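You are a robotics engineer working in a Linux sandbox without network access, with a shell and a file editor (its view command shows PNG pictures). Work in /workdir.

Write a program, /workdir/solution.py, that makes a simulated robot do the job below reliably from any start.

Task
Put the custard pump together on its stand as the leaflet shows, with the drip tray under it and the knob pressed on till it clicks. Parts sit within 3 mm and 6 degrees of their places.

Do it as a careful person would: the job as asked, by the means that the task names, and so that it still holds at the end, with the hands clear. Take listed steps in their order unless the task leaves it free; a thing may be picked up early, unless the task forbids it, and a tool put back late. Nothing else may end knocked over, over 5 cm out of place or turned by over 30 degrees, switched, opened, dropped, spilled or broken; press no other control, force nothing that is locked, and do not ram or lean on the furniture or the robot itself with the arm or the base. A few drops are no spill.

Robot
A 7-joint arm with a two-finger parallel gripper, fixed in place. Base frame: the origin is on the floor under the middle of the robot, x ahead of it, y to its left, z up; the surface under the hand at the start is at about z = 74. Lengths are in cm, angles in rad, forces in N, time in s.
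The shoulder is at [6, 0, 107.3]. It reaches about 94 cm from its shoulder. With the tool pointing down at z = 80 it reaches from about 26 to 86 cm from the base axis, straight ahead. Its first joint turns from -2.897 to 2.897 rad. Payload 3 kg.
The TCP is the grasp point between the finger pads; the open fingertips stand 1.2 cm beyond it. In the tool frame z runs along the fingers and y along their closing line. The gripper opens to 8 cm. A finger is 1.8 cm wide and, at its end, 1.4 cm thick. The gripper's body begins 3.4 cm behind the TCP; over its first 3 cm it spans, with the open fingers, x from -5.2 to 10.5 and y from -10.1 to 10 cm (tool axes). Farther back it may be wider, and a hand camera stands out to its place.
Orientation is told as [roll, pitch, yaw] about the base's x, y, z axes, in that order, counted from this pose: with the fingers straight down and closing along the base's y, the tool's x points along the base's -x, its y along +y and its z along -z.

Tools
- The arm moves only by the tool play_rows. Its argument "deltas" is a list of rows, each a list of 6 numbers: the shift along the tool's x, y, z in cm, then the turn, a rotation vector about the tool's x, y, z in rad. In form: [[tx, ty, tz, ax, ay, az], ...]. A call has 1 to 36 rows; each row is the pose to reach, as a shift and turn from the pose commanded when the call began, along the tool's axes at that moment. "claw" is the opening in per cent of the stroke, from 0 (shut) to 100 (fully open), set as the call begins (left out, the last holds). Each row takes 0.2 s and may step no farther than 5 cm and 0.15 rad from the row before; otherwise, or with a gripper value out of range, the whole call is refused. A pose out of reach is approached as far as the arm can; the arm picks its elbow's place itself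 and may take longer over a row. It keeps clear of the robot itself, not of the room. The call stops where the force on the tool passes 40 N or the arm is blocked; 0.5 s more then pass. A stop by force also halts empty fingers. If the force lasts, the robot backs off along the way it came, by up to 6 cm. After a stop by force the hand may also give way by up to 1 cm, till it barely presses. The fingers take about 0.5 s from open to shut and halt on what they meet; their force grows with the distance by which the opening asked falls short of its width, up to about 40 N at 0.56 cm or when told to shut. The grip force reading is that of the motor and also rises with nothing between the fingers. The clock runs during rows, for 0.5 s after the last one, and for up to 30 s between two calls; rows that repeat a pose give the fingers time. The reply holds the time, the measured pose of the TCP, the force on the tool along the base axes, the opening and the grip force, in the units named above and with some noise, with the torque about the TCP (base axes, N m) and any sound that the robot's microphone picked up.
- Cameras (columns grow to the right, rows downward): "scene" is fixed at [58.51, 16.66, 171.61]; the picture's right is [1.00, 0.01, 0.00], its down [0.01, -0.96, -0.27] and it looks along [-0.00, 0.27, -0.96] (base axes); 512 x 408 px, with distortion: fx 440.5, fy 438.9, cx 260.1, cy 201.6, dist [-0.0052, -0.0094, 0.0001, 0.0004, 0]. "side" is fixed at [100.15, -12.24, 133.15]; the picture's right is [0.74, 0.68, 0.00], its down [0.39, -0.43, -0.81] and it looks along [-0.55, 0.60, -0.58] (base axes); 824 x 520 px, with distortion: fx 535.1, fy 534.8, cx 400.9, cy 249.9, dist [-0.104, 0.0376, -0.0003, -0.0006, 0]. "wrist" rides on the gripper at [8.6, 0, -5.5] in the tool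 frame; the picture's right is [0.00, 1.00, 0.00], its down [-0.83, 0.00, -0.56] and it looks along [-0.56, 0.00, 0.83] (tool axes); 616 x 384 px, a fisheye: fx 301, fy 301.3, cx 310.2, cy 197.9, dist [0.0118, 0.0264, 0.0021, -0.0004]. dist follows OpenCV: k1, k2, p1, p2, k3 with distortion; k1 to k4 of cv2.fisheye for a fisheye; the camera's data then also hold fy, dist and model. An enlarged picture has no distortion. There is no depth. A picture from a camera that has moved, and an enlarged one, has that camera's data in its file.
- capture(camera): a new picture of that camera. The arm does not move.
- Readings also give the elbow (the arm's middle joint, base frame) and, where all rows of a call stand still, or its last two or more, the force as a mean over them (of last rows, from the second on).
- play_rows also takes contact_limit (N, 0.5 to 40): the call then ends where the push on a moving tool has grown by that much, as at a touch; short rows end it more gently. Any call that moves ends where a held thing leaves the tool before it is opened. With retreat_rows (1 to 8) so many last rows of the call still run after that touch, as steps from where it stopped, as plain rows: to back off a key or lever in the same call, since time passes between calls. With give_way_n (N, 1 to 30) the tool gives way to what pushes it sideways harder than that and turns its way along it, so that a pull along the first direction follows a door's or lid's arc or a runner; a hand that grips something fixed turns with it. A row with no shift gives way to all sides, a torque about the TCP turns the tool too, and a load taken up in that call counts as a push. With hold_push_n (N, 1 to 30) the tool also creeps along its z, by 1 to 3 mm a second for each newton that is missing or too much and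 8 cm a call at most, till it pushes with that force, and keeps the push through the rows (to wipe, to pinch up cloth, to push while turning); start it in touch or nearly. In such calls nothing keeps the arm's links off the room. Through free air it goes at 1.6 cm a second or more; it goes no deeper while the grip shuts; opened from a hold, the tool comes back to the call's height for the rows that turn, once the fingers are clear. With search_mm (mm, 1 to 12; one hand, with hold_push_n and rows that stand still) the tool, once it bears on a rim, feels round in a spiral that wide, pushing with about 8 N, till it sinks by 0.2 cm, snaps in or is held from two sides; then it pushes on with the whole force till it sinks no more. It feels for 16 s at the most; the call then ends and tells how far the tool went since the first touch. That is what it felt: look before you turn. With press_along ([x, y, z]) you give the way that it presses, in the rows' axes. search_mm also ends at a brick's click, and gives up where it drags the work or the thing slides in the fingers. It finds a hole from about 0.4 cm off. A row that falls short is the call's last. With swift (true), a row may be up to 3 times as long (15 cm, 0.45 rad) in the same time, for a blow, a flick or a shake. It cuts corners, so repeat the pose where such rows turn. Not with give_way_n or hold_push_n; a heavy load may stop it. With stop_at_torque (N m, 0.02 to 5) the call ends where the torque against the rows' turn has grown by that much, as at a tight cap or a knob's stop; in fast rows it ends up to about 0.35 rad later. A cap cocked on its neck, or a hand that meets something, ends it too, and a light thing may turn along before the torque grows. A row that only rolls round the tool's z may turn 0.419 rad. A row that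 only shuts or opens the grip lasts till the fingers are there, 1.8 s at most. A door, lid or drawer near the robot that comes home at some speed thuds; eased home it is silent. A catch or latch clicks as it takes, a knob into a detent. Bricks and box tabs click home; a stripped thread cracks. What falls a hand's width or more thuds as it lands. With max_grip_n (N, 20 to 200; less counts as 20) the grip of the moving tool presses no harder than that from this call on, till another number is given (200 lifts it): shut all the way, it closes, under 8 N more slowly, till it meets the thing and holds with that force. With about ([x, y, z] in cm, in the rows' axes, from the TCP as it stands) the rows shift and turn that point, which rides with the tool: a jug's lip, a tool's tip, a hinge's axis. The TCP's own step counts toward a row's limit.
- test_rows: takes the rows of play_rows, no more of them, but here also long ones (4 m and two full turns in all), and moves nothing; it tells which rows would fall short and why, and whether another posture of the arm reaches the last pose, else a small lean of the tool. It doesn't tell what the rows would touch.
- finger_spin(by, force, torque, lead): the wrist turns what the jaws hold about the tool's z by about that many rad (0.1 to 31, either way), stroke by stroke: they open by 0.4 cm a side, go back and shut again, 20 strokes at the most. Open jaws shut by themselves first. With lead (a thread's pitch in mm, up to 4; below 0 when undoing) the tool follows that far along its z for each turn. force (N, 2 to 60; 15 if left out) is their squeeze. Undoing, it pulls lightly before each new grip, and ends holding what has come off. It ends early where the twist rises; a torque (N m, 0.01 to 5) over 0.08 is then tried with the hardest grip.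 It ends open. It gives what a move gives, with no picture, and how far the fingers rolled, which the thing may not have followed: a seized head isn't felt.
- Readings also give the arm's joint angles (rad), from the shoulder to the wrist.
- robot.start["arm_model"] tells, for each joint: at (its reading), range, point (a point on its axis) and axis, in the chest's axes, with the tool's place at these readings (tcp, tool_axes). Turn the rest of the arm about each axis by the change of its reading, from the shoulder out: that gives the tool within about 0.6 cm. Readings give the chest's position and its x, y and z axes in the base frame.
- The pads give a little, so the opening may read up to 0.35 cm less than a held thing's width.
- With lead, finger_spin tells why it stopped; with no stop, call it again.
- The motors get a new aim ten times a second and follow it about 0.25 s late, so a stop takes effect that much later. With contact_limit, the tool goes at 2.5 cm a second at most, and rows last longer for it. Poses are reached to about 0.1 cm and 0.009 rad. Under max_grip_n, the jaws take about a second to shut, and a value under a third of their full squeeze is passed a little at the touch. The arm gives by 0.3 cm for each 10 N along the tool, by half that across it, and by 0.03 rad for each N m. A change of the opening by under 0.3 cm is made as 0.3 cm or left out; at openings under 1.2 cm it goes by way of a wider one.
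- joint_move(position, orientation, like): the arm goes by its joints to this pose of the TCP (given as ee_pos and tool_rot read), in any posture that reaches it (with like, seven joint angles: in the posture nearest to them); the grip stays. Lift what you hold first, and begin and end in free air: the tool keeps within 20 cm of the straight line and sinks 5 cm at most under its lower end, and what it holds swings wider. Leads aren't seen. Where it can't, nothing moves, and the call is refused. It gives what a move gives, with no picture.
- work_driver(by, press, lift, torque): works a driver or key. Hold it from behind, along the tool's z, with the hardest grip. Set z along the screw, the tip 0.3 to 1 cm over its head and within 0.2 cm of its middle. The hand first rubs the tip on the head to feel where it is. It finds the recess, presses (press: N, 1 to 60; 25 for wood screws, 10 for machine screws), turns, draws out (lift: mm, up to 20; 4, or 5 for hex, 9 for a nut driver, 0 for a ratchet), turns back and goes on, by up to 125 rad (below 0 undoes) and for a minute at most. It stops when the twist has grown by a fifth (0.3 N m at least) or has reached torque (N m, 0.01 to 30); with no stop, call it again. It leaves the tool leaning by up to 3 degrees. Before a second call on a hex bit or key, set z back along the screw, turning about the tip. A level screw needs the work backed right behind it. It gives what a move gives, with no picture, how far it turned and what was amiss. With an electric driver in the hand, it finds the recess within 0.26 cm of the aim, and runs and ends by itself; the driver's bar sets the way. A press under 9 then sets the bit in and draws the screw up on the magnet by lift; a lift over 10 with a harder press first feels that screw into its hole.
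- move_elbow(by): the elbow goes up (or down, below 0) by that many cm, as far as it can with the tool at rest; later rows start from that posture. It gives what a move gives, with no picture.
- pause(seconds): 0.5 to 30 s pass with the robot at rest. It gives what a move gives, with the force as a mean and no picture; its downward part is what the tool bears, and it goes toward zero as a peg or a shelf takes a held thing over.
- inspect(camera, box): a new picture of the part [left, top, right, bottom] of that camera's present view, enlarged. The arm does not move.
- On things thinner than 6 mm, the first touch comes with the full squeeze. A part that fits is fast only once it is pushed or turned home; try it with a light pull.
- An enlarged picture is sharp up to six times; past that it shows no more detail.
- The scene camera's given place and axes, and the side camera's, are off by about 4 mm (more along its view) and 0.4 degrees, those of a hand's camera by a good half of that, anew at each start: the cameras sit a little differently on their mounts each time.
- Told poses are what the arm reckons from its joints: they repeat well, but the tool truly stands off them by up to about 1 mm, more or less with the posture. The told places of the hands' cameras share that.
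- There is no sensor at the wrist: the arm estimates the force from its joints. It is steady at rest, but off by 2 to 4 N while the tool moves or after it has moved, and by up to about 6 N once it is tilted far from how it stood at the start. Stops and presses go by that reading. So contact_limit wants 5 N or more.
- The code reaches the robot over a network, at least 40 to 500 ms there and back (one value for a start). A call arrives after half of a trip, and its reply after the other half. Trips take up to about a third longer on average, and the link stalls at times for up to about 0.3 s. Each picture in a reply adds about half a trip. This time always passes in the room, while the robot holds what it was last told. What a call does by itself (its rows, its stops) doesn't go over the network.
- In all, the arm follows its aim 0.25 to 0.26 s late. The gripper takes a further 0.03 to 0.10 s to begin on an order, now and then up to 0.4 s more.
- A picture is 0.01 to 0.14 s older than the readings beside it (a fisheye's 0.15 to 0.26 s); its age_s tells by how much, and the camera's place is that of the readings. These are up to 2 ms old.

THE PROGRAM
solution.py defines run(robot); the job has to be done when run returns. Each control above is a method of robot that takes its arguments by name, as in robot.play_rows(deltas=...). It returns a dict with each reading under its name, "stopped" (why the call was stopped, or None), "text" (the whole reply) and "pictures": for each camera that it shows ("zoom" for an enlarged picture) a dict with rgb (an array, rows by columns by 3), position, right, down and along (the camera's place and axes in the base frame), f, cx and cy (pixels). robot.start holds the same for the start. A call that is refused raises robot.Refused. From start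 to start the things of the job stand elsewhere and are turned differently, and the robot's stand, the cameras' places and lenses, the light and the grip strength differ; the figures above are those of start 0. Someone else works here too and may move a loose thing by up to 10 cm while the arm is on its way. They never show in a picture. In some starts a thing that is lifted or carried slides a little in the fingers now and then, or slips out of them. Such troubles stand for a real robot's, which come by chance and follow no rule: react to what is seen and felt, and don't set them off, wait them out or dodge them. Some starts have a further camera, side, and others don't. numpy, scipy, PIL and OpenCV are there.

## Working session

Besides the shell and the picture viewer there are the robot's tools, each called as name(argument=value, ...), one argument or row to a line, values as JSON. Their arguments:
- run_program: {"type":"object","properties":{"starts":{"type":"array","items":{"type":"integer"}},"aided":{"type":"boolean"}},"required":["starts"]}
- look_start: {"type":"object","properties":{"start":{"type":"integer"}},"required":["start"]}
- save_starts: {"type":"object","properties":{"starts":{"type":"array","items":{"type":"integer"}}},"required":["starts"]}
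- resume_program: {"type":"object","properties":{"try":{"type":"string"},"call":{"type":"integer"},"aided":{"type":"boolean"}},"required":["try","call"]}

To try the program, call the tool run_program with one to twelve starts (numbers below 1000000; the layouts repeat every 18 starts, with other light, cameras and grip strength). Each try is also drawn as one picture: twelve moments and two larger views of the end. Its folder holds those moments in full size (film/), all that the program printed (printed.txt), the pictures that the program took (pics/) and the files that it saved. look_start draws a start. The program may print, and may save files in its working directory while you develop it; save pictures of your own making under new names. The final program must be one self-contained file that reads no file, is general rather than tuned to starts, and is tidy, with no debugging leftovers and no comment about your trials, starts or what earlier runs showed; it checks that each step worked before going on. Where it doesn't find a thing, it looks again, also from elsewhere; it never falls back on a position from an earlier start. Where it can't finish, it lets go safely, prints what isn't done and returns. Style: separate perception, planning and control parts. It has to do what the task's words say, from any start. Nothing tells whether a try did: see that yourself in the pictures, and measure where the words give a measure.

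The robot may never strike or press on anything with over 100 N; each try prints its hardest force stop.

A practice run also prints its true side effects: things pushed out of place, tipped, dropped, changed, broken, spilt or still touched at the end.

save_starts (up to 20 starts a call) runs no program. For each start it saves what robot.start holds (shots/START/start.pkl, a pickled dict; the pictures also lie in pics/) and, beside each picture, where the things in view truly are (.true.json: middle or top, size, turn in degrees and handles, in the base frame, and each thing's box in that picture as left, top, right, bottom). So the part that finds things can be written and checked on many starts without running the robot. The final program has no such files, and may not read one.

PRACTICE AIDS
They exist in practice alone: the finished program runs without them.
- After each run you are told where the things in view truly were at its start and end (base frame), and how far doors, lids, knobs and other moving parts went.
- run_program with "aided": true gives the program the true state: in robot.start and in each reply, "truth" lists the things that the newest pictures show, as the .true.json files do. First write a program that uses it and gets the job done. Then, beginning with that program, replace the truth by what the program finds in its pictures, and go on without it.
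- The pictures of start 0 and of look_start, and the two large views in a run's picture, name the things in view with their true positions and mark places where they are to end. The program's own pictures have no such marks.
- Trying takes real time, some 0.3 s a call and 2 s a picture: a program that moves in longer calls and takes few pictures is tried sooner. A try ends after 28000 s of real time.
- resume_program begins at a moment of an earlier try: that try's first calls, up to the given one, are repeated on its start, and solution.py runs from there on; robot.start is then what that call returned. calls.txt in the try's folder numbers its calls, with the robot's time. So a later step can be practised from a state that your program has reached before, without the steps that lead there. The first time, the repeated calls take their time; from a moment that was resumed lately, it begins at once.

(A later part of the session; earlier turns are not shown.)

run_program(
  starts=[109,111,112,113,116,117],
  aided=true,
)

```text
start 109: the program ran to its end; ended at 436 s after 223 calls; force stops 0; side effects: none; picture: runs/078_start109/film.png
truly, at the start (base frame, cm): custard pump stand middle [58.8, 44.6, 77.8], turned -45.0 degrees; drip tray middle [48.2, 29.8, 74.9], turned -65.0 degrees; pump nozzle middle [49.0, 50.4, 76.4], turned -123.0 degrees; seal ring middle [62.2, 25.5, 74.4], turned -151.0 degrees; pump barrel middle [83.4, 30.3, 76.6], turned 99.0 degrees; plunger spring middle [62.5, 16.6, 75.3], turned 162.0 degrees; custard hopper middle [43.6, 59.8, 77.6], turned -59.0 degrees; pump plunger middle [70.6, 31.3, 80.1], turned -40.0 degrees; custard sieve middle [27.2, 54.1, 75.0], turned -74.0 degrees; hopper lid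 middle [37.4, 40.5, 75.3], turned -93.0 degrees; plunger knob middle [68.5, 21.3, 75.3], turned -179.0 degrees
truly, at the end (base frame, cm): custard pump stand middle [58.8, 44.6, 77.8], turned -45.0 degrees; drip tray middle [56.4, 42.1, 76.4], turned -45.0 degrees; pump nozzle middle [57.4, 43.2, 81.4], turned 177.0 degrees; seal ring middle [57.4, 43.2, 82.0], turned -136.0 degrees; pump barrel middle [57.4, 43.2, 85.0], turned 19.0 degrees; plunger spring middle [62.5, 16.6, 75.3], turned 162.0 degrees; custard hopper middle [43.6, 59.8, 77.6], turned -59.0 degrees; pump plunger middle [70.6, 31.3, 80.1], turned -40.0 degrees; custard sieve middle [27.2, 54.1, 75.0], turned -74.0 degrees; hopper lid middle [33.8, 40.1, 75.3], turned -85.0 degrees; plunger knob middle [68.5, 21.3, 75.3], turned -179.0 degrees; custard pump leaflet middle [73.5, 59.9, 87.3], turned -44.0 degrees; pump parts holder middle [68.4, 33.1, 75.1], turned -40.0 degrees
Stopping: test over.
The pump barrel ['drip tray', 'nozzle', 'seal ring', 'barrel']

start 111: the program ran to its end; ended at 428 s after 192 calls; force stops 0; side effects: none; picture: runs/078_start111/film.png
truly, at the start (base frame, cm): custard pump stand middle [63.0, 49.1, 77.8], turned -38.0 degrees; drip tray middle [52.9, 29.5, 74.9], turned 10.0 degrees; pump nozzle middle [59.7, 18.5, 76.4], turned -129.0 degrees; seal ring middle [64.9, 21.0, 74.4], turned -3.0 degrees; pump barrel middle [73.1, 23.8, 76.6], turned -122.0 degrees; plunger spring middle [88.5, 33.4, 75.3], turned -1.0 degrees; custard hopper middle [52.0, 64.3, 77.6], turned 157.0 degrees; pump plunger middle [80.5, 38.1, 80.1], turned -13.0 degrees; custard sieve middle [31.9, 61.5, 75.0], turned -54.0 degrees; hopper lid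 middle [40.4, 46.7, 75.3], turned 68.0 degrees; plunger knob middle [65.8, 35.4, 75.3], turned -48.0 degrees
truly, at the end (base frame, cm): custard pump stand middle [63.0, 49.1, 77.8], turned -38.0 degrees; drip tray middle [60.8, 46.3, 76.4], turned -39.0 degrees; pump nozzle middle [61.8, 47.5, 81.4], turned -100.0 degrees; seal ring middle [61.8, 47.5, 82.0], turned 7.0 degrees; pump barrel middle [61.8, 47.5, 85.0], turned 39.0 degrees; plunger spring middle [88.5, 33.4, 75.3], turned -1.0 degrees; custard hopper middle [52.0, 64.3, 77.6], turned 157.0 degrees; pump plunger middle [80.5, 38.1, 80.1], turned -13.0 degrees; custard sieve middle [31.9, 61.5, 75.0], turned -54.0 degrees; hopper lid middle [40.4, 46.7, 75.3], turned 68.0 degrees; plunger knob middle [65.9, 35.6, 75.3], turned -48.0 degrees; pump parts holder middle [77.8, 38.7, 75.1], turned -13.0 degrees; custard pump leaflet middle [85.3, 61.4, 87.3], turned -48.0 degrees
Stopping: test over.
The pump barrel ['drip tray', 'nozzle', 'seal ring', 'barrel']

start 112: the program ran to its end; ended at 1106 s after 382 calls; force stops 0; side effects: none; picture: runs/078_start112/film.png
truly, at the start (base frame, cm): custard pump stand middle [29.0, 52.5, 77.8], turned 0.0 degrees; drip tray middle [50.0, 37.5, 74.9], turned 8.0 degrees; pump nozzle middle [48.7, 61.9, 76.4], turned 76.0 degrees; seal ring middle [58.5, 39.1, 74.4], turned 179.0 degrees; pump barrel middle [53.4, 49.6, 76.6], turned -155.0 degrees; plunger spring middle [39.5, 45.1, 75.3], turned -147.0 degrees; custard hopper middle [11.3, 41.7, 77.6], turned -83.0 degrees; pump plunger middle [47.3, 56.3, 80.1], turned 3.0 degrees; custard sieve middle [3.9, 67.5, 75.0], turned 132.0 degrees; hopper lid middle [27.4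, 36.9, 75.3], turned -85.0 degrees; plunger knob middle [55.6, 58.8, 75.3], turned -130.0 degrees; pump parts holder middle [44.5, 56.2, 75.1], turned 3.0 degrees
truly, at the end (base frame, cm): custard pump stand middle [22.3, 58.4, 77.8], turned -15.0 degrees; drip tray middle [49.9, 37.5, 74.9], turned 7.0 degrees; pump nozzle middle [48.7, 61.9, 76.4], turned 76.0 degrees; seal ring middle [58.5, 39.1, 74.4], turned 179.0 degrees; pump barrel middle [53.4, 49.6, 76.6], turned -155.0 degrees; plunger spring middle [39.5, 45.1, 75.3], turned -147.0 degrees; custard hopper middle [13.2, 41.8, 77.6], turned -88.0 degrees; pump plunger middle [47.3, 56.3, 80.1], turned 3.0 degrees; custard sieve middle [3.9, 67.5, 75.0], turned 132.0 degrees; hopper lid middle [27.4, 36.9, 75.3], turned -85.0 degrees; plunger knob middle [55.6, 58.8, 75.3], turned -130.0 degrees; pump parts holder middle [44.5, 56.2, 75.1], turned 3.0 degrees; tartlet middle [68.5, 35.9, 75.5], turned 180.0 degrees; tartlet middle [68.5, 44.3, 75.5], turned -130.0 degrees; narrow tray middle [68.5, 48.5, 74.4], turned 0.0 degrees; tartlet middle [68.5, 52.7, 75.5], turned -80.0 degrees
Stopping: the drip tray cannot be reached.
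The pump barrel []

start 113: the program ran to its end; ended at 590 s after 264 calls; force stops 1, the hardest at 40 N; side effects: none; picture: runs/078_start113/film.png
truly, at the start (base frame, cm): custard pump stand middle [63.6, 35.3, 77.8], turned -45.0 degrees; drip tray middle [62.8, 8.4, 74.9], turned 40.0 degrees; pump nozzle middle [70.2, 24.5, 76.4], turned -136.0 degrees; seal ring middle [76.5, 8.9, 74.4], turned 7.0 degrees; pump barrel middle [68.5, 13.9, 76.6], turned -47.0 degrees; plunger spring middle [54.6, 19.4, 75.3], turned -117.0 degrees; custard hopper middle [52.5, 51.3, 77.6], turned 114.0 degrees; pump plunger middle [81.0, 28.8, 80.1], turned -33.0 degrees; custard sieve middle [34.0, 43.3, 75.0], turned 7.0 degrees; hopper lid middle [43.7, 30.1, 75.3], turned -73.0 degrees; plunger knob middle [73.7, 17.0, 75.3], turned -72.0 degrees
truly, at the end (base frame, cm): custard pump stand middle [63.6, 35.3, 77.8], turned -45.0 degrees; drip tray middle [61.1, 32.7, 76.4], turned -45.0 degrees; pump nozzle middle [62.2, 33.9, 81.4], turned -91.0 degrees; seal ring middle [62.2, 34.0, 82.0], turned 45.0 degrees; pump barrel middle [62.3, 33.9, 85.0], turned 87.0 degrees; plunger spring middle [54.6, 19.4, 75.3], turned -117.0 degrees; custard hopper middle [52.5, 51.3, 77.6], turned 114.0 degrees; pump plunger middle [81.0, 28.8, 80.1], turned -33.0 degrees; custard sieve middle [34.0, 43.3, 75.0], turned 7.0 degrees; hopper lid middle [43.7, 30.1, 75.3], turned -73.0 degrees; plunger knob middle [67.7, 13.2, 75.3], turned -74.0 degrees; pump parts holder middle [78.6, 30.3, 75.1], turned -33.0 degrees; custard pump leaflet middle [83.2, 51.1, 87.3], turned -37.0 degrees
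Stopping: test over.
The pump barrel ['drip tray', 'nozzle', 'seal ring', 'barrel']

start 116: the program ran to its end; ended at 386 s after 183 calls; force stops 0; side effects: none; picture: runs/078_start116/film.png
truly, at the start (base frame, cm): custard pump stand middle [59.7, 38.1, 77.8], turned -45.0 degrees; drip tray middle [56.8, 14.1, 74.9], turned 67.0 degrees; pump nozzle middle [45.4, 30.4, 76.4], turned 136.0 degrees; seal ring middle [64.2, 26.8, 74.4], turned -94.0 degrees; pump barrel middle [74.4, 12.3, 76.6], turned -113.0 degrees; plunger spring middle [41.4, 24.8, 75.3], turned -23.0 degrees; custard hopper middle [46.1, 56.9, 77.6], turned 119.0 degrees; pump plunger middle [77.6, 31.7, 80.1], turned -49.0 degrees; custard sieve middle [29.6, 51.3, 75.0], turned 17.0 degrees; hopper lid middle [37.9, 39.5, 75.3], turned -40.0 degrees; plunger knob middle [82.6, 26.1, 75.3], turned -80.0 degrees; tartlet middle [73.8, -1.8, 75.5], turned 135.0 degrees; tartlet middle [79.8, 4.1, 75.5], turned -175.0 degrees
truly, at the end (base frame, cm): custard pump stand middle [59.7, 38.1, 77.8], turned -45.0 degrees; drip tray middle [57.1, 35.3, 76.4], turned -43.0 degrees; pump nozzle middle [58.3, 36.7, 81.4], turned 120.0 degrees; seal ring middle [58.3, 36.7, 82.0], turned -50.0 degrees; pump barrel middle [58.3, 36.7, 85.0], turned 10.0 degrees; plunger spring middle [41.4, 24.8, 75.3], turned -23.0 degrees; custard hopper middle [46.1, 56.9, 77.6], turned 119.0 degrees; pump plunger middle [77.6, 31.7, 80.1], turned -49.0 degrees; custard sieve middle [29.6, 51.3, 75.0], turned 17.0 degrees; hopper lid middle [37.9, 39.5, 75.3], turned -40.0 degrees; plunger knob middle [82.6, 26.1, 75.3], turned -80.0 degrees; pump parts holder middle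 [75.8, 33.8, 75.1], turned -49.0 degrees; custard pump leaflet middle [83.1, 47.3, 87.3], turned -45.0 degrees
Stopping: test over.
The pump barrel ['drip tray', 'nozzle', 'seal ring', 'barrel']

start 117: the program ran to its end; ended at 1068 s after 347 calls; force stops 0; side effects: none; picture: runs/078_start117/film.png
truly, at the start (base frame, cm): custard pump stand middle [60.1, 46.2, 77.8], turned -37.0 degrees; drip tray middle [58.1, 22.0, 74.9], turned 170.0 degrees; pump nozzle middle [73.0, 21.7, 76.4], turned 52.0 degrees; seal ring middle [64.8, 11.6, 74.4], turned 6.0 degrees; pump barrel middle [77.3, 25.0, 76.6], turned -91.0 degrees; plunger spring middle [77.4, 37.9, 75.3], turned 153.0 degrees; custard hopper middle [47.6, 59.9, 77.6], turned -49.0 degrees; pump plunger middle [72.6, 33.5, 80.1], turned -51.0 degrees; custard sieve middle [35.8, 53.3, 75.0], turned -138.0 degrees; hopper lid middle [44.2, 32.4, 75.3], turned -89.0 degrees; plunger knob middle [82.5, 31.8, 75.3], turned 94.0 degrees; tartlet middle [73.8, 5.2, 75.5], turned 135.0 degrees
truly, at the end (base frame, cm): custard pump stand middle [60.1, 46.2, 77.8], turned -37.0 degrees; drip tray middle [57.4, 42.7, 76.4], turned -37.0 degrees; pump nozzle middle [58.9, 44.6, 81.4], turned 52.0 degrees; seal ring middle [58.8, 44.6, 82.0], turned 35.0 degrees; pump barrel middle [79.2, 12.9, 77.1], turned 102.0 degrees; plunger spring middle [77.4, 37.9, 75.3], turned 153.0 degrees; custard hopper middle [47.6, 59.9, 77.6], turned -49.0 degrees; pump plunger middle [72.6, 33.5, 80.1], turned -51.0 degrees; custard sieve middle [35.8, 53.3, 75.0], turned -138.0 degrees; hopper lid middle [44.2, 32.4, 75.3], turned -89.0 degrees; plunger knob middle [82.5, 31.8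, 75.3], turned 94.0 degrees; custard pump leaflet middle [80.6, 58.5, 87.3], turned -50.0 degrees; pump parts holder middle [70.9, 35.6, 75.1], turned -51.0 degrees
truly, parts that move: pink tart box inner wall turns from 90 (shut) to 0 (open) degrees: -0 at the start, -0 to -0 on the way, -0 at the end
Stopping: the barrel is nowhere to be seen.
The pump barrel ['drip tray', 'nozzle', 'seal ring']
```

```bash
cd /workdir && cp final_067.py solution.py; grep -n "fallen\|Looking\|Stopping\|PICK\|ASIDE" runs/078_start112/log.txt | cut -c1-140 | head -50; echo; grep -n -B6 -A3 "40 N" runs/078_start113/log.txt | cut -c1-230 | head -14; echo;  grep -n "fallen\|Looking\|Stopping\|PICK\|PLANT" runs/078_start117/log.txt | cut -c1-120 | head -40; grep -n "fallen\|Looking\|Stopping\|PLANT" runs/078_start1{09,11,13,16}/log.txt | cut -c10-140
```

```text
95:PICK drip tray (after #40)
121:Looking again: the stand is not where it was.
125:Looking again: the drip tray has slipped out of the fingers.
171:   fallen drip tray 0.57 lead [49.5 38.9 74. ] err [-0.02  0.03  0.02] tilt 0.0/0 yaw -0.5 cpu 58
185:PUT_ASIDE hopper (after #77)
186:PICK hopper (after #77)
216:PUT_ASIDE hopper (after #98)
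217:PICK hopper (after #98)
245:PUT_ASIDE hopper (after #117)
246:PICK hopper (after #117)
274:PUT_ASIDE hopper (after #136)
275:PICK hopper (after #136)
303:PUT_ASIDE hopper (after #155)
304:PICK hopper (after #155)
332:PUT_ASIDE hopper (after #174)
333:PICK hopper (after #174)
362:PUT_ASIDE hopper (after #193)
363:PICK hopper (after #193)
391:PUT_ASIDE hopper (after #212)
392:PICK hopper (after #212)
420:PUT_ASIDE hopper (after #231)
421:PICK hopper (after #231)
449:PUT_ASIDE hopper (after #250)
450:PICK hopper (after #250)
478:PUT_ASIDE hopper (after #269)
479:PICK hopper (after #269)
507:PUT_ASIDE hopper (after #288)
508:PICK hopper (after #288)
536:PICK drip tray (after #307)
537:Looking again: the drip tray cannot be reached.
571:   fallen drip tray 0.57 lead [49.7 39.1 74. ] err [-0.03  0.01  0.02] tilt 0.0/0 yaw -0.5 cpu 53
585:PICK drip tray (after #321)
586:Looking again: the drip tray cannot be reached.
621:   fallen drip tray 0.57 lead [49.7 39.1 74. ] err [-0.02 -0.02  0.02] tilt 0.0/0 yaw -0.6 cpu 54
635:PICK drip tray (after #336)
636:Looking again: the drip tray cannot be reached.
671:   fallen drip tray 0.57 lead [49.7 39.1 74. ] err [-0.    0.01  0.02] tilt 0.0/0 yaw -0.5 cpu 53
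685:PICK drip tray (after #351)
686:Looking again: the drip tray cannot be reached.
721:   fallen drip tray 0.58 lead [49.7 39.1 74. ] err [-0.03  0.    0.02] tilt 0.0/0 yaw -0.5 cpu 53
735:PICK drip tray (after #366)
736:Looking again: the drip tray cannot be reached.
771:   fallen drip tray 0.57 lead [49.7 39.1 74. ] err [-0.02 -0.01  0.02] tilt 0.0/0 yaw -0.5 cpu 51
785:PICK drip tray (after #381)
786:Stopping: the drip tray cannot be reached.

262-     neigh #122 hopper 0.42 share 0.83 scale 16 moved 0.12 cpu 0.6
263-     neigh #122 knob 0.42 share 1.00 scale 15 moved 0.16 cpu 0.4
264-  #123 play_[4]  t254 [61.61, 35.29, 89.29] F[-1.2, -0.4, 0.4] w0.84/42 q3=0.12 
265-  #124 play_[5]  t255 [61.6, 35.38, 85.89] F[-0.4, -0.1, 1.2] w0.84/42 q3=0.11 
266-  #125 play_[7] {'contact_limit': 7} t258 [61.6, 35.21, 85.04] F[-0.3, -0.1, 1.8] w0.84/42 q3=0.11 stopped in row 7: CONTACT
267-  #126 play_[3] {'contact_limit': 7} t259 [61.52, 35.1, 85.05] F[-0.8, 0.2, 4.8] w0.84/42 q3=0.11 
268:  #127 play_[2]  t260 [61.51, 35.09, 85.05] F[-1.0, 0.1, 0.3] w0.84/42 q3=0.11 stopped in row 2: the force on the tool passed its limit at 40 N (the readings are from after the stop); the commanded pose is now the measured one
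269:Looking again: the arm stopped on its way (stopped in row 2: the force on the tool passed its limit at 40 N (the readings are from after the stop); the commanded pose is now the measured one).
270-FREE_HAND  (after #127)
271-  #128 play_[16]  t266 [76.14, 10.32, 79.53] F[-0.3, -0.1, 0.5] w0.84/42 q3=0.01 
272-  #129 play_[15] {'contact_limit': 7} t269 [76.13, 10.37, 75.54] F[-0.8, 0.2, 1.3] w0.84/42 q3=0.01 

94:PICK drip tray (after #43)
133:PICK drip tray (after #65)
172:PICK nozzle (after #86)
210:PICK seal ring (after #108)
244:PICK barrel (after #130)
267:PLANTING [-1.6 -5.7 -0. ]
270:Looking again: PLANTED part lost.
304:   fallen barrel 0.01 lead [58.9 44.7 82.4] err [-22.23  33.05   8.99] tilt 35.0/119 cpu 27
313:   fallen barrel 0.10 lead [53.3 39.9 74. ] err [-22.83  30.    -0.07] tilt 86.4/119 cpu 28
332:   fallen barrel 0.10 lead [57.2 38.9 74. ] err [-20.88  28.86   0.3 ] tilt 89.9/119 cpu 30
340:   fallen barrel 0.07 lead [43.7 61.5 74. ] err [-33.98  50.06   1.84] tilt 12.7/119 cpu 21
358:   fallen barrel 0.14 lead [49.5 56.1 74. ] err [-31.1   45.84   1.11] tilt 34.0/119 cpu 26
367:   fallen barrel 0.05 lead [54.6 39.6 77.3] err [-24.17  26.37   2.98] tilt 50.0/119 cpu 29
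381:   fallen barrel 0.05 lead [46.9 55.7 74. ] err [-32.38  42.24  -0.11] tilt 50.0/119 cpu 18
388:   fallen barrel 0.10 lead [43.5 59.3 74. ] err [-33.32  46.94   1.12] tilt 34.5/119 cpu 19
407:   fallen barrel 0.12 lead [51.5 57.3 74. ] err [-31.05  46.28   1.29] tilt 32.6/119 cpu 27
414:   fallen barrel 0.11 lead [39.5 23.7 74. ] err [-41.15  12.51  -0.6 ] tilt 75.3/119 cpu 17
470:   fallen barrel 0.14 lead [43.9 61.7 74. ] err [-32.18  47.14   1.25] tilt 30.8/119 cpu 20
479:   fallen barrel 0.09 lead [53.3 39.9 74. ] err [-22.82  29.86  -0.21] tilt 86.2/119 cpu 27
495:   fallen barrel 0.07 lead [27.5 37.5 74. ] err [-50.63  22.23  -0.93] tilt 77.0/119 cpu 16
503:   fallen barrel 0.06 lead [72.3 14.3 74. ] err [-4.24 -1.28 -0.65] tilt 87.9/119 cpu 19
516:   fallen barrel 0.17 lead [23.7 40.5 74. ] err [-53.93  25.1   -1.33] tilt 82.5/119 cpu 16
527:   fallen barrel 0.13 lead [49.1 55.9 74. ] err [-29.91  41.03   1.4 ] tilt 54.7/119 cpu 25
541:   fallen barrel 0.11 lead [46.7 55.7 74. ] err [-29.72  42.4   -0.23] tilt 40.5/119 cpu 26
549:   fallen barrel 0.10 lead [43.5 59.1 74. ] err [-33.37  46.81   1.07] tilt 34.6/119 cpu 20
564:   fallen barrel 0.21 lead [105.9  19.3  74. ] err [24.64  6.65  0.09] tilt 35.1/119 cpu 15
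575:   fallen barrel 0.06 lead [51.7 57.3 74. ] err [-26.96  45.8   -0.28] tilt 47.3/119 cpu 25
585:Stopping: the barrel is nowhere to be seen.
start109/log.txt:223:PLANTING [-4.7 -2.4  0. ]
start109/log.txt:226:Looking again: PLANTED part lost.
start109/log.txt:263:   fallen barrel 0.38 lead [41.8 37.2 74. ] err [-0.05  0.04 -0.01] tilt 89.8/90 cpu 17
start109/log.txt:341:   fallen barrel 0.33 lead [46.3 31.1 74.1] err [-0.04  0.05 -0.01] tilt 90.0/90 cpu 16
start109/log.txt:426:Stopping: test over.
start111/log.txt:224:PLANTING [ 1.1 -5.3 -0. ]
start111/log.txt:227:Looking again: PLANTED part lost.
start111/log.txt:265:   fallen barrel 0.05 lead [61.8 47.5 82.4] err [-5.94 17.67 10.94] tilt 48.3/90 cpu 30
start111/log.txt:272:   fallen barrel 0.30 lead [66.3 28.3 74. ] err [0.02 0.05 0.06] tilt 89.5/90 cpu 17
start111/log.txt:359:Stopping: test over.
start113/log.txt:182:Looking again: the knob is not where it was.
start113/log.txt:221:   fallen seal ring 0.50 lead [76.5  8.9 73.9] err [-0.02  0.03 -0.05] tilt 0.0/0 cpu 15
start113/log.txt:269:Looking again: the arm stopped on its way (stopped in row 2: the force on the tool passed its limit at 40 N (t
start113/log.txt:310:   fallen seal ring 0.50 lead [76.5  9.  74. ] err [ 0.04  0.04 -0.05] tilt 0.0/0 cpu 16
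start113/log.txt:381:PLANTING [ 2.2 -4.7 -0. ]
start113/log.txt:384:Looking again: PLANTED part lost.
start113/log.txt:429:   fallen barrel 0.39 lead [72.  25.7 73.9] err [-0.08  0.09 -0.1 ] tilt 89.2/90 cpu 23
start113/log.txt:464:Looking again: the spring is not where it was.
start113/log.txt:502:   fallen barrel 0.35 lead [57.1 10.4 74. ] err [-0.    0.01 -0.05] tilt 0.0/0 cpu 17
start113/log.txt:545:Stopping: test over.
start116/log.txt:219:PLANTING [ 3.3 -4.9  0. ]
start116/log.txt:222:Looking again: PLANTED part lost.
start116/log.txt:260:   fallen barrel 0.37 lead [64.3 28.9 74. ] err [ 0.01 -0.01 -0.01] tilt 89.6/90 cpu 26
start116/log.txt:343:Stopping: test over.
```

```bash
cd /workdir && sed -n 55,100p src/k_plan.py; sed -n 186,527p src/k_plan.py
```

```text
def strain(tools):
    """How hard each pose is on the arm; infinite where it cannot be taken."""
    posture = Posture(tools)
    roll, bend, twist = posture.joints[:, 4:].T
    tilt = np.arccos(np.clip(-tools[:, 2, 2], -1, 1))
    excess = np.array([(2.5 - posture.spare) / 2.2, (posture.spare - 43) / 4, (np.abs(roll) - 0.95) / 0.3,
                       (-0.3 - bend) / 0.2, (np.abs(twist - TWIST_MIDDLE) - TWIST_SPAN) / 0.2 + 1,
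                       (tilt - 0.8) / (STEEPEST - 0.8)]).clip(0)
    cost = 2 * roll ** 2 + 0.1 * twist ** 2 + 7 * np.sum(excess ** 2, axis=0)
    return np.where(excess.max(axis=0) < 1, cost, np.inf)


def easiest(table, options, opening, load=None, leeway=0.0):
    """The least awkward of several options, each a series of tool poses; the last poses are checked first."""
    options = np.array(options)
    costs = strain(options.reshape(-1, 4, 4)).reshape(options.shape[:2]).max(axis=1)
    room = np.full((len(table.obstacles()) + 1, len(options)), AMPLE)
    for step in reversed(range(options.shape[1])):
        possible = np.isfinite(costs)
        if not possible.any():
            return Choice(np.inf)
        room[:, possible] = np.minimum(room[:, possible], robot_gaps(table, options[possible, step], opening, load))
        costs[room.min(axis=0) < -leeway] = np.inf
    costs += np.sum(np.maximum(1.8 - room, 0) ** 2, axis=0)
    return Choice(costs.min(), options[costs.argmin()] if np.isfinite(costs.min()) else None)


def within_reach(tools, spare=0.8):
    """The poses, drawn toward the robot as far as needed."""
    tools = np.array(tools)
    for _ in range(4):
        lacking = np.maximum(spare - Posture(tools).spare, 0)[:, None]
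        tools[:, :3, 3] -= lacking * unit((tools[:, :3, 3] - SHOULDER) * [1, 1, 0])
    return tools


def to_polar(tool):
    """Azimuth, radius, height, two angles of lean and the wrist's twist."""
    offset = tool[:3, 3] - SHOULDER
    local = turn(-heading(offset) * UP) @ tool[:3, :3]
    swing = turn_onto(-UP, local[:, 2])
    twist, joint = -heading(-(swing.T @ local)[:, 0]), Posture(tool[None]).joints[0, 6]
    return np.r_[heading(offset), np.hypot(*offset[:2]), tool[2, 3], turn_vector(swing)[:2],
                 joint + wrap(twist - joint)]


def tip_reach(tilt):
    """How far below the pads' pivot the fingers end when the tool is tilted."""
    return (FINGERTIP - PAD_PIVOT) * np.cos(tilt) + FINGER_HALF_WIDTH * abs(np.sin(tilt))


def grip_of(hold, tilt, flip):
    """The tool's pose in an upright part's axes. The fingers reach no deeper for a tilt."""
    rotation = tool_rotation(np.pi / 2 * hold.crosswise + flip, tilt)
    return pose(hold.point + (tip_reach(tilt) - FINGERTIP) * UP, rotation) @ pose(-PAD_PIVOT * UP)


def alike(kind, place):
    """The poses in which a part would fill the same room."""
    return [place] if kind is TRAY else spun(place, 24)


def along(tool, offsets, spacing=2.0):
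    """The tool shifted through a series of offsets, with poses in between."""
    offsets = np.array(offsets, float)
    points = [offsets[0]] + [near + share * (far - near) for near, far in zip(offsets, offsets[1:])
                             for share in np.linspace(0, 1, int(np.linalg.norm(far - near) / spacing) + 2)[1:]]
    return np.array([shifted(tool, point) for point in points])


def way_in(table, load):
    """How to bring a held part into its seat: the tool's poses from the hover to the release."""
    kind, seat = load.kind, table.seat(load.kind)
    if load.hold.squeeze_to or (kind is TRAY and load.hold.point != TRAY.hold.point):
        return Choice(np.inf)
    if kind is not TRAY:
        offsets = np.outer([kind.seat.travel + HOVER, kind.seat.drop], UP)
        return easiest(table, [along(goal @ inverse(load.place), offsets, 2.5) for goal in alike(kind, seat)],
                       load.hold.opening)
    tool, best = seat @ inverse(load.place), Choice(np.inf)
    for rank, way in enumerate(TRAY_WAYS):
        offsets = np.array(way) @ seat[:3, :3].T
        tools = along(tool, offsets)
        cost = (5 * (rank > 0) + rank / 2 + easiest(table, [tools], load.hold.opening).cost
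                + easiest(table.without(STAND), [tools], 0.0, load).cost)
        if cost < best.cost:
            best = Choice(cost, np.array([shifted(tool, offset) for offset in offsets]))
    return best


def way_out(table, load, tool, on_pump):
    """How to take a part that has just been gripped clear of what it rests on."""
    place, seat = tool @ load.place, table.seat(load.kind)
    if on_pump and load.kind is TRAY:
        if gap(place, seat)[0] < 0.3 and (way := way_in(table, load).tools) is not None:
            return tool @ inverse(way[-1]) @ way[::-1]
        out = carry(inverse(seat), place[:3, 3])[1] - TRAY_WAYS[0][0][1]
        return along(tool, [1.5 * UP, 1.5 * UP - out * seat[:3, 1]])
    lifted = within_reach([shifted(tool, (3.5 + on_pump * load.kind.seat.travel) * UP)], 0.3)
    if on_pump or robot_gaps(table, lifted, load.hold.width, load).min() > 0:
        return lifted
    ways = [along(tool, [lift * UP, lift * UP - LOOK_HEIGHT * tool[:3, 2]], 1.0) for lift in (1.6, 1.0, 0.5, 0.2)]
    return max(ways, key=lambda way: np.minimum(robot_gaps(table, way, load.hold.width, load), 0).sum())


def way_onto(table, kind, opening):
    """How to bring the fingertips down on top of a part in its seat."""
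    top = carry(table.seat(kind), kind.shape.height * UP)
    for tilt in TILTS:
        tips = pose((0.05 + FINGER_HALF_WIDTH * abs(np.sin(tilt))) * UP, tool_rotation(0, tilt)) @ pose(-FINGERTIP * UP)
        options = [along(spot @ tips, np.outer([kind.seat.travel + HOVER, 0], UP)) for spot in spun(pose(top), 24)]
        choice = easiest(table.without(kind).without(table.base_of(kind)), options, opening)
        if choice.cost < AWKWARD:
            return choice
    return Choice(np.inf)


def sighting_pose(table, load, opening, hover, lens_at, points):
    """A pose near the hover from which the hand camera sees the points past the held part."""
    back = -unit(hover[:3, 0] * [1, 1, 0])
    best = Choice(np.inf, hover)
    shifts = [away * back + aside * np.cross(UP, back) + lift * UP for away, aside, lift in
              itertools.product((0, 2, 4, 6, 8, 11, 15), (0, 5, -5, 10, -10, 15, -15), (0, 2.5, 5, 9, 13))]
    for shift in sorted(shifts, key=np.linalg.norm):
        tool, cost = shifted(hover, shift), 0.3 * np.linalg.norm(shift)
        if cost >= best.cost:
            break
        lens = lens_at(tool)
        screens = Built((load.kind.shape, tool @ load.place), *finger_screens(opening, tool))
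        cost += 30 * np.mean(hidden(points, lens.eye, screens, 25.0) | ~lens.shows(lens.project(points), 8))
        cost += 20 * max(0.65 - unit(lens.eye - points.mean(axis=0))[2], 0)
        if cost < best.cost and np.isfinite(easiest(table, [[tool]], opening, load).cost):
            best = Choice(cost, tool)
    return best.tools


def way_down(table, load, spot):
    """How to put a held part on the table at a spot; the last bit of the way is left to be felt.

    A lid on its edge falls toward the fingers, so they come and go along their length.
    """
    if abs(np.pi - lean(load.place) - lean(spot)) > STEEPEST:
        return Choice(np.inf)
    tools = [goal @ inverse(squared(load.place, np.array([0, 1, 0])) if lean(spot) > 0.1 else load.place)
             for goal in alike(load.kind, spot)]
    on_edge = load.kind is LID and not is_upright(spot)
    options = [along(tool, [-LOOK_HEIGHT * tool[:3, 2] if on_edge else HOVER * UP, SHORT * UP])
               for tool in tools if tool[2, 2] < 0 and abs(tool[2, 1]) < 0.6]
    return easiest(table, options, load.hold.opening) if options else Choice(np.inf)


def approach(tool, backward):
    return along(tool, np.outer([LOOK_HEIGHT, 0], backward), 2.5)


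def usual_grips(kind, place):
    """For each way to take a part from its top: the price, the load, and the options from the look at it down."""
    standing = is_upright(place)
    for hold, tilt in itertools.product((kind.hold, *kind.other_holds), TILTS):
        if hold.snug and tilt:
            continue
        price = (14 * tilt ** 2 + 3 * abs(tilt) if standing else 3 * tilt ** 2 + 3) + 4 * (hold is not kind.hold)
        for flip in (0, np.pi) if any(hold.point[:2]) else (0,):
            grip = grip_of(hold, tilt, flip)
            tools = [spot @ grip for spot in alike(kind, place)]
            yield (price, Load(kind, hold, inverse(grip)),
                   [approach(tool, UP if standing else -tool[:3, 2]) for tool in tools])


def fallen_grips(kind, place, level):
    """The same for a part that lies or stands on its head; the fingers close along the table."""
    ways = itertools.product(TILTS, kind.rest.holds, ends(kind, place), (0, np.pi), (1.0, 0.6))
    for tilt, hold, end, side, depth in ways:
        yaw = heading(end[:, 2])
        point = carry(squared(end, turn(yaw * UP)[:, 1]), hold.point)
        bite = min(depth + 0.2 * abs(np.sin(tilt)), point[2] - level - 0.22)
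        if bite < 0.27 or (depth < 1 and bite < depth):
            continue
        rotation = tool_rotation(yaw + side + np.pi / 2 * hold.crosswise, tilt)
        tool = pose(point + (tip_reach(tilt) - bite) * UP, rotation) @ pose(-PAD_PIVOT * UP)
        load = Load(kind, hold, inverse(tool) @ end)
        tools = [spot @ inverse(load.place) for spot in spun(end, 12 if lean(end) > np.pi - 0.2 else 1)]
        yield (3 * tilt ** 2 + 6 * max(1 - bite, 0) + 2 * hold.crosswise, load,
               [approach(tool, -tool[:3, 2]) for tool in tools])


def slanted_grips(kind, place):
    """The same for a part in a tight spot: from any side of its axis, if need be with the fingertips alone."""
    holds = [replace(hold, leeway=0.15) for hold in kind.rest.holds if not any(hold.point[:2])]
    for bite, hold, end, side in itertools.product((0.8, 0.35), holds, ends(kind, place), (0, np.pi)):
        tilts, asides = ((0,), (0, 0.45, -0.45)) if hold.crosswise else (np.radians(np.arange(-90, 91, 15)), (0,))
        for tilt, aside in itertools.product(tilts, asides):
            rotation = tool_rotation(side + np.pi / 2 * hold.crosswise, tilt)
            grip = pose(hold.point, turn([0, np.pi / 2, 0]) @ rotation) @ pose((aside, 0, bite - FINGERTIP))
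            tools = [tool for spot in spun(end, 48) if (tool := spot @ grip)[2, 2] < -np.cos(STEEPEST)]
            if tools:
                yield (8 + 6 * (1 - bite + abs(aside)), Load(kind, hold, inverse(grip)),
                       [approach(tool, -tool[:3, 2]) for tool in tools])


def plain_grips(table, kind):
    place = table.places[kind]
    yield from usual_grips(kind, place)
    if not is_upright(place):
        yield from fallen_grips(kind, place, table.level)


def way_to_grip(table, load, options):
    """The easiest option that pinches no rim or rail too; where room is short, with the fingers opened less."""
    options = np.array(options)
    walls = table.solids(without=[kind for kind in table.places if kind not in (STAND, TRAY) or kind is load.kind])
    room = gaps(placed(hand_balls(load.hold.width), options[:, -1]), walls, -np.inf).min(axis=0)
    options = options[room > -0.05 - load.hold.leeway]
    for price, hold in ((0, load.hold), (2, load.hold.tight())) if len(options) else ():
        if (choice := easiest(table, options, hold.opening, leeway=hold.leeway)).tools is not None:
            return Choice(price + choice.cost, choice.tools, replace(load, hold=hold))
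    return Choice(np.inf)


def graspable(table, kind):
    """Whether the hand can get to a loose part in one of the plain ways."""
    return any(way_to_grip(table, load, options).load for _, load, options in plain_grips(table, kind))


def grips(table, kind):
    place = table.places[kind]
    return plain_grips(table, kind) if is_upright(place) or graspable(table, kind) else slanted_grips(kind, place)


def possible_loads(table, kind):
    """The ways of holding a loose part that the hand can get to."""
    return list(filter(None, (way_to_grip(table, load, options).load for _, load, options in grips(table, kind))))


def grasp(table, kind, onward):
    """The best grasp of a loose part; `onward` prices what follows with that load."""
    best, rest = Choice(np.inf), table.without(kind)
    for price, load, options in grips(table, kind):
        if price < best.cost and price + (taking := way_to_grip(table, load, options)).cost < best.cost:
            cost = price + taking.cost + onward(rest, taking.load).cost
            if cost < best.cost:
                best = replace(taking, cost=cost)
    return best


def free_points(table, kind, radius):
    """Points among the things on the table with a radius free round them, nearest and roomiest first."""
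    solids = table.without(kind).solids()
    low, high = table.ground.min(axis=0), table.ground.max(axis=0)
    points = np.array([(x, y, table.level)
                       for x in np.arange(low[0], high[0], 2.0) for y in np.arange(low[1], high[1], 2.0)
                       if cv2.pointPolygonTest(table.ground, (float(x), float(y)), True) > 0.4 * radius + 0.5])
    room = np.min([shape.distance(carry(inverse(place), points + 0.7 * UP)) for shape, place in solids], axis=0)
    reach = np.linalg.norm((points - SHOULDER)[:, :2], axis=1)
    cost = (0.1 * np.linalg.norm(points - table.places[kind][:3, 3], axis=1) + np.maximum(radius + 7 - room, 0)
            + 0.5 * np.maximum(np.abs(reach - 60) - 12, 0))
    chosen = []
    for index in np.argsort(cost):
        if room[index] > radius + 1.5 and all(np.linalg.norm(points[index] - point) > 4.2 for point in chosen):
            chosen.append(points[index])
    return chosen[:16]


def standing_spots(table, kind):
    middle, half = bounds(kind.shape)
    yaws = heading(table.seat(kind)[:, 0]) + np.array([0, 0.9, -0.9] if kind is TRAY else [0])
    return [upright(*point, yaw) @ pose(-middle * [1, 1, 0])
            for point in free_points(table, kind, 0.8 * np.linalg.norm(half[:2])) for yaw in yaws]


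def leaning_spots(table, kind, leans):
    """Free places for a part with its axis at one of these leans, in degrees."""
    places = [(point, resting(kind, point, np.radians(angle), yaw))
              for point in free_points(table, kind, 0.6 * bounds(kind.shape)[1].max() + 0.5)
              for angle in leans for yaw in np.arange(12) * np.pi / 6]
    spots = [shifted(place, (point - middle_of(kind.shape, place)) * [1, 1, 0]) for point, place in places]
    solids = Built(*table.solids([kind]))
    return [spot for spot in spots if solids.distance(carry(spot, skeleton(kind.shape))).min() > 1.2]


def lying_spots(table, kind):
    return leaning_spots(table, kind, [angle for angle in kind.rest.leans if 0 < angle < 120][:1])


def first_spot(table, kind, loads, spots, limit=AWKWARD):
    """The first of the spots on which the part can be put down with one of the loads, or None."""
    rest = table.without(kind)
    return next((spot for spot in spots if any(way_down(rest, load, spot).cost < limit for load in loads)), None)


def way_to_rest(table, load, tool):
    """How to put a held part back, or down where there is room: standing or lying if it can be, else as it hangs."""
    kind, held = load.kind, table.with_place(load.kind, tool @ load.place)
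    spots = [*load.vacated, *standing_spots(held, kind), *lying_spots(held, kind)]
    if (spot := first_spot(held, kind, [load], spots, np.inf)) is not None:
        return way_down(table, load, spot)
    reach = max(load.balls()[:, 2].max(), FINGERTIP) + SHORT
    return easiest(table, [along(pose(point, tool_rotation(yaw)), np.outer([reach + HOVER, reach], UP))
                           for point in free_points(held, kind, 1.0) for yaw in np.arange(12) * np.pi / 6],
                   load.hold.opening, load)


def fitting_cost(table, kind):
    return grasp(table.at_step(kind), kind, way_in).cost


def hinders(table, other, kind, limit):
    """Whether a part would be easier to fit, or could be taken at all, without another."""
    cleared = table.without(other)
    return fitting_cost(cleared, kind) < limit or graspable(cleared, kind) > graspable(table, kind)


def set_aside(table, moved, for_kind, limit=AWKWARD):
    """A spot on which one part stands so that it and another (or the same) are easy to take, or None."""
    loads = possible_loads(table, moved)

    def serves(spot):
        afters = (table.with_place(moved, spot @ upright(miss, miss, 0, 0.1 * miss)) for miss in (0.35, -0.35))
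        return first_spot(table, moved, loads, [spot]) is not None and all(
            fitting_cost(after, moved) < limit and (moved is for_kind or graspable(after, for_kind))
            for after in afters)

    return next(filter(serves, standing_spots(table, moved)), None)


def lay_better(table, kind):
    """A spot for a fallen part that cannot be stood up in one go, or None.

    It is let go where it rights itself, or toppled if it is on its head, or brought out of a tight spot,
    or laid so that it can be fitted from there.
    """
    loads = possible_loads(table, kind)
    if not loads:
        return None
    spot = first_spot(table, kind, loads, leaning_spots(table, kind, [kind.rest.rights])) if kind.rest.rights else None
    if spot is None and lean(table.places[kind]) > 2.2:
        return first_spot(table, kind, loads, leaning_spots(table, kind, (95, 115)))
    if spot is None and (kind in table.in_tray() or not graspable(table, kind)):
        return first_spot(table, kind, loads, lying_spots(table, kind))
    if spot is not None or fitting_cost(table, kind) < AWKWARD + 6 or not (spots := lying_spots(table, kind)):
        return spot
    then = table.at_step(kind).without(kind)
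    endings = sorted(((price + way_in(then, load).cost, load)
                      for price, load, _ in fallen_grips(kind, spots[0], table.level)),
                     key=lambda ending: ending[0])[:10]

    def fits_from(spot):
        takes = ((price, load, spot @ inverse(load.place)) for price, load in endings if price < AWKWARD)
        return any(price + easiest(then.with_place(kind, spot), [approach(tool, -tool[:3, 2])], load.hold.opening).cost
                   < AWKWARD + 3 for price, load, tool in takes)

    return first_spot(table, kind, loads, filter(fits_from, spots))


def better_spot(table, kind, limit):
    """Where to move a fallen part so that it stands, or at least lies better, or None."""
    spot = set_aside(table, kind, kind, limit)
    return lay_better(table, kind) if spot is None and not is_upright(table.places[kind]) else spot


def preparation(table, kind, limit):
    """The part and spot of a move that should come first if fitting this part is more awkward than a limit, or None."""
    for stray in table.in_tray():
        if (spot := better_spot(table, stray, limit)) is not None:
            return stray, spot
        if TRAY in table.fitted and (spot := set_aside(table.without(stray), TRAY, TRAY, 2 * limit)) is not None:
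            return TRAY, spot
    for later in table.loose():
        then = table.at_step(later)
        for other in then.loose()[1:]:
            then = then.without(other)
        if later is not kind and not graspable(then, later) and (spot := set_aside(table, later, later)) is not None:
            return later, spot
    if not is_upright(table.places[kind]) and (spot := better_spot(table, kind, limit)) is not None:
        return kind, spot
    cost = fitting_cost(table, kind)
    if cost < limit + 6 * (not is_upright(table.places[kind])):
        return None
    sites = [table.places[kind][:3, 3], table.seat(kind)[:3, 3]]
    parts = sorted(table.loose(), key=lambda other: np.linalg.norm(sites - table.places[other][:3, 3], axis=1).min())
    for bearable in (limit, min(cost - 4, 2 * limit)):
        for moved in parts:
            if bearable >= limit and (moved is kind or hinders(table, moved, kind, bearable)):
                if (spot := set_aside(table, moved, kind, bearable)) is not None:
                    return moved, spot
    return None
```

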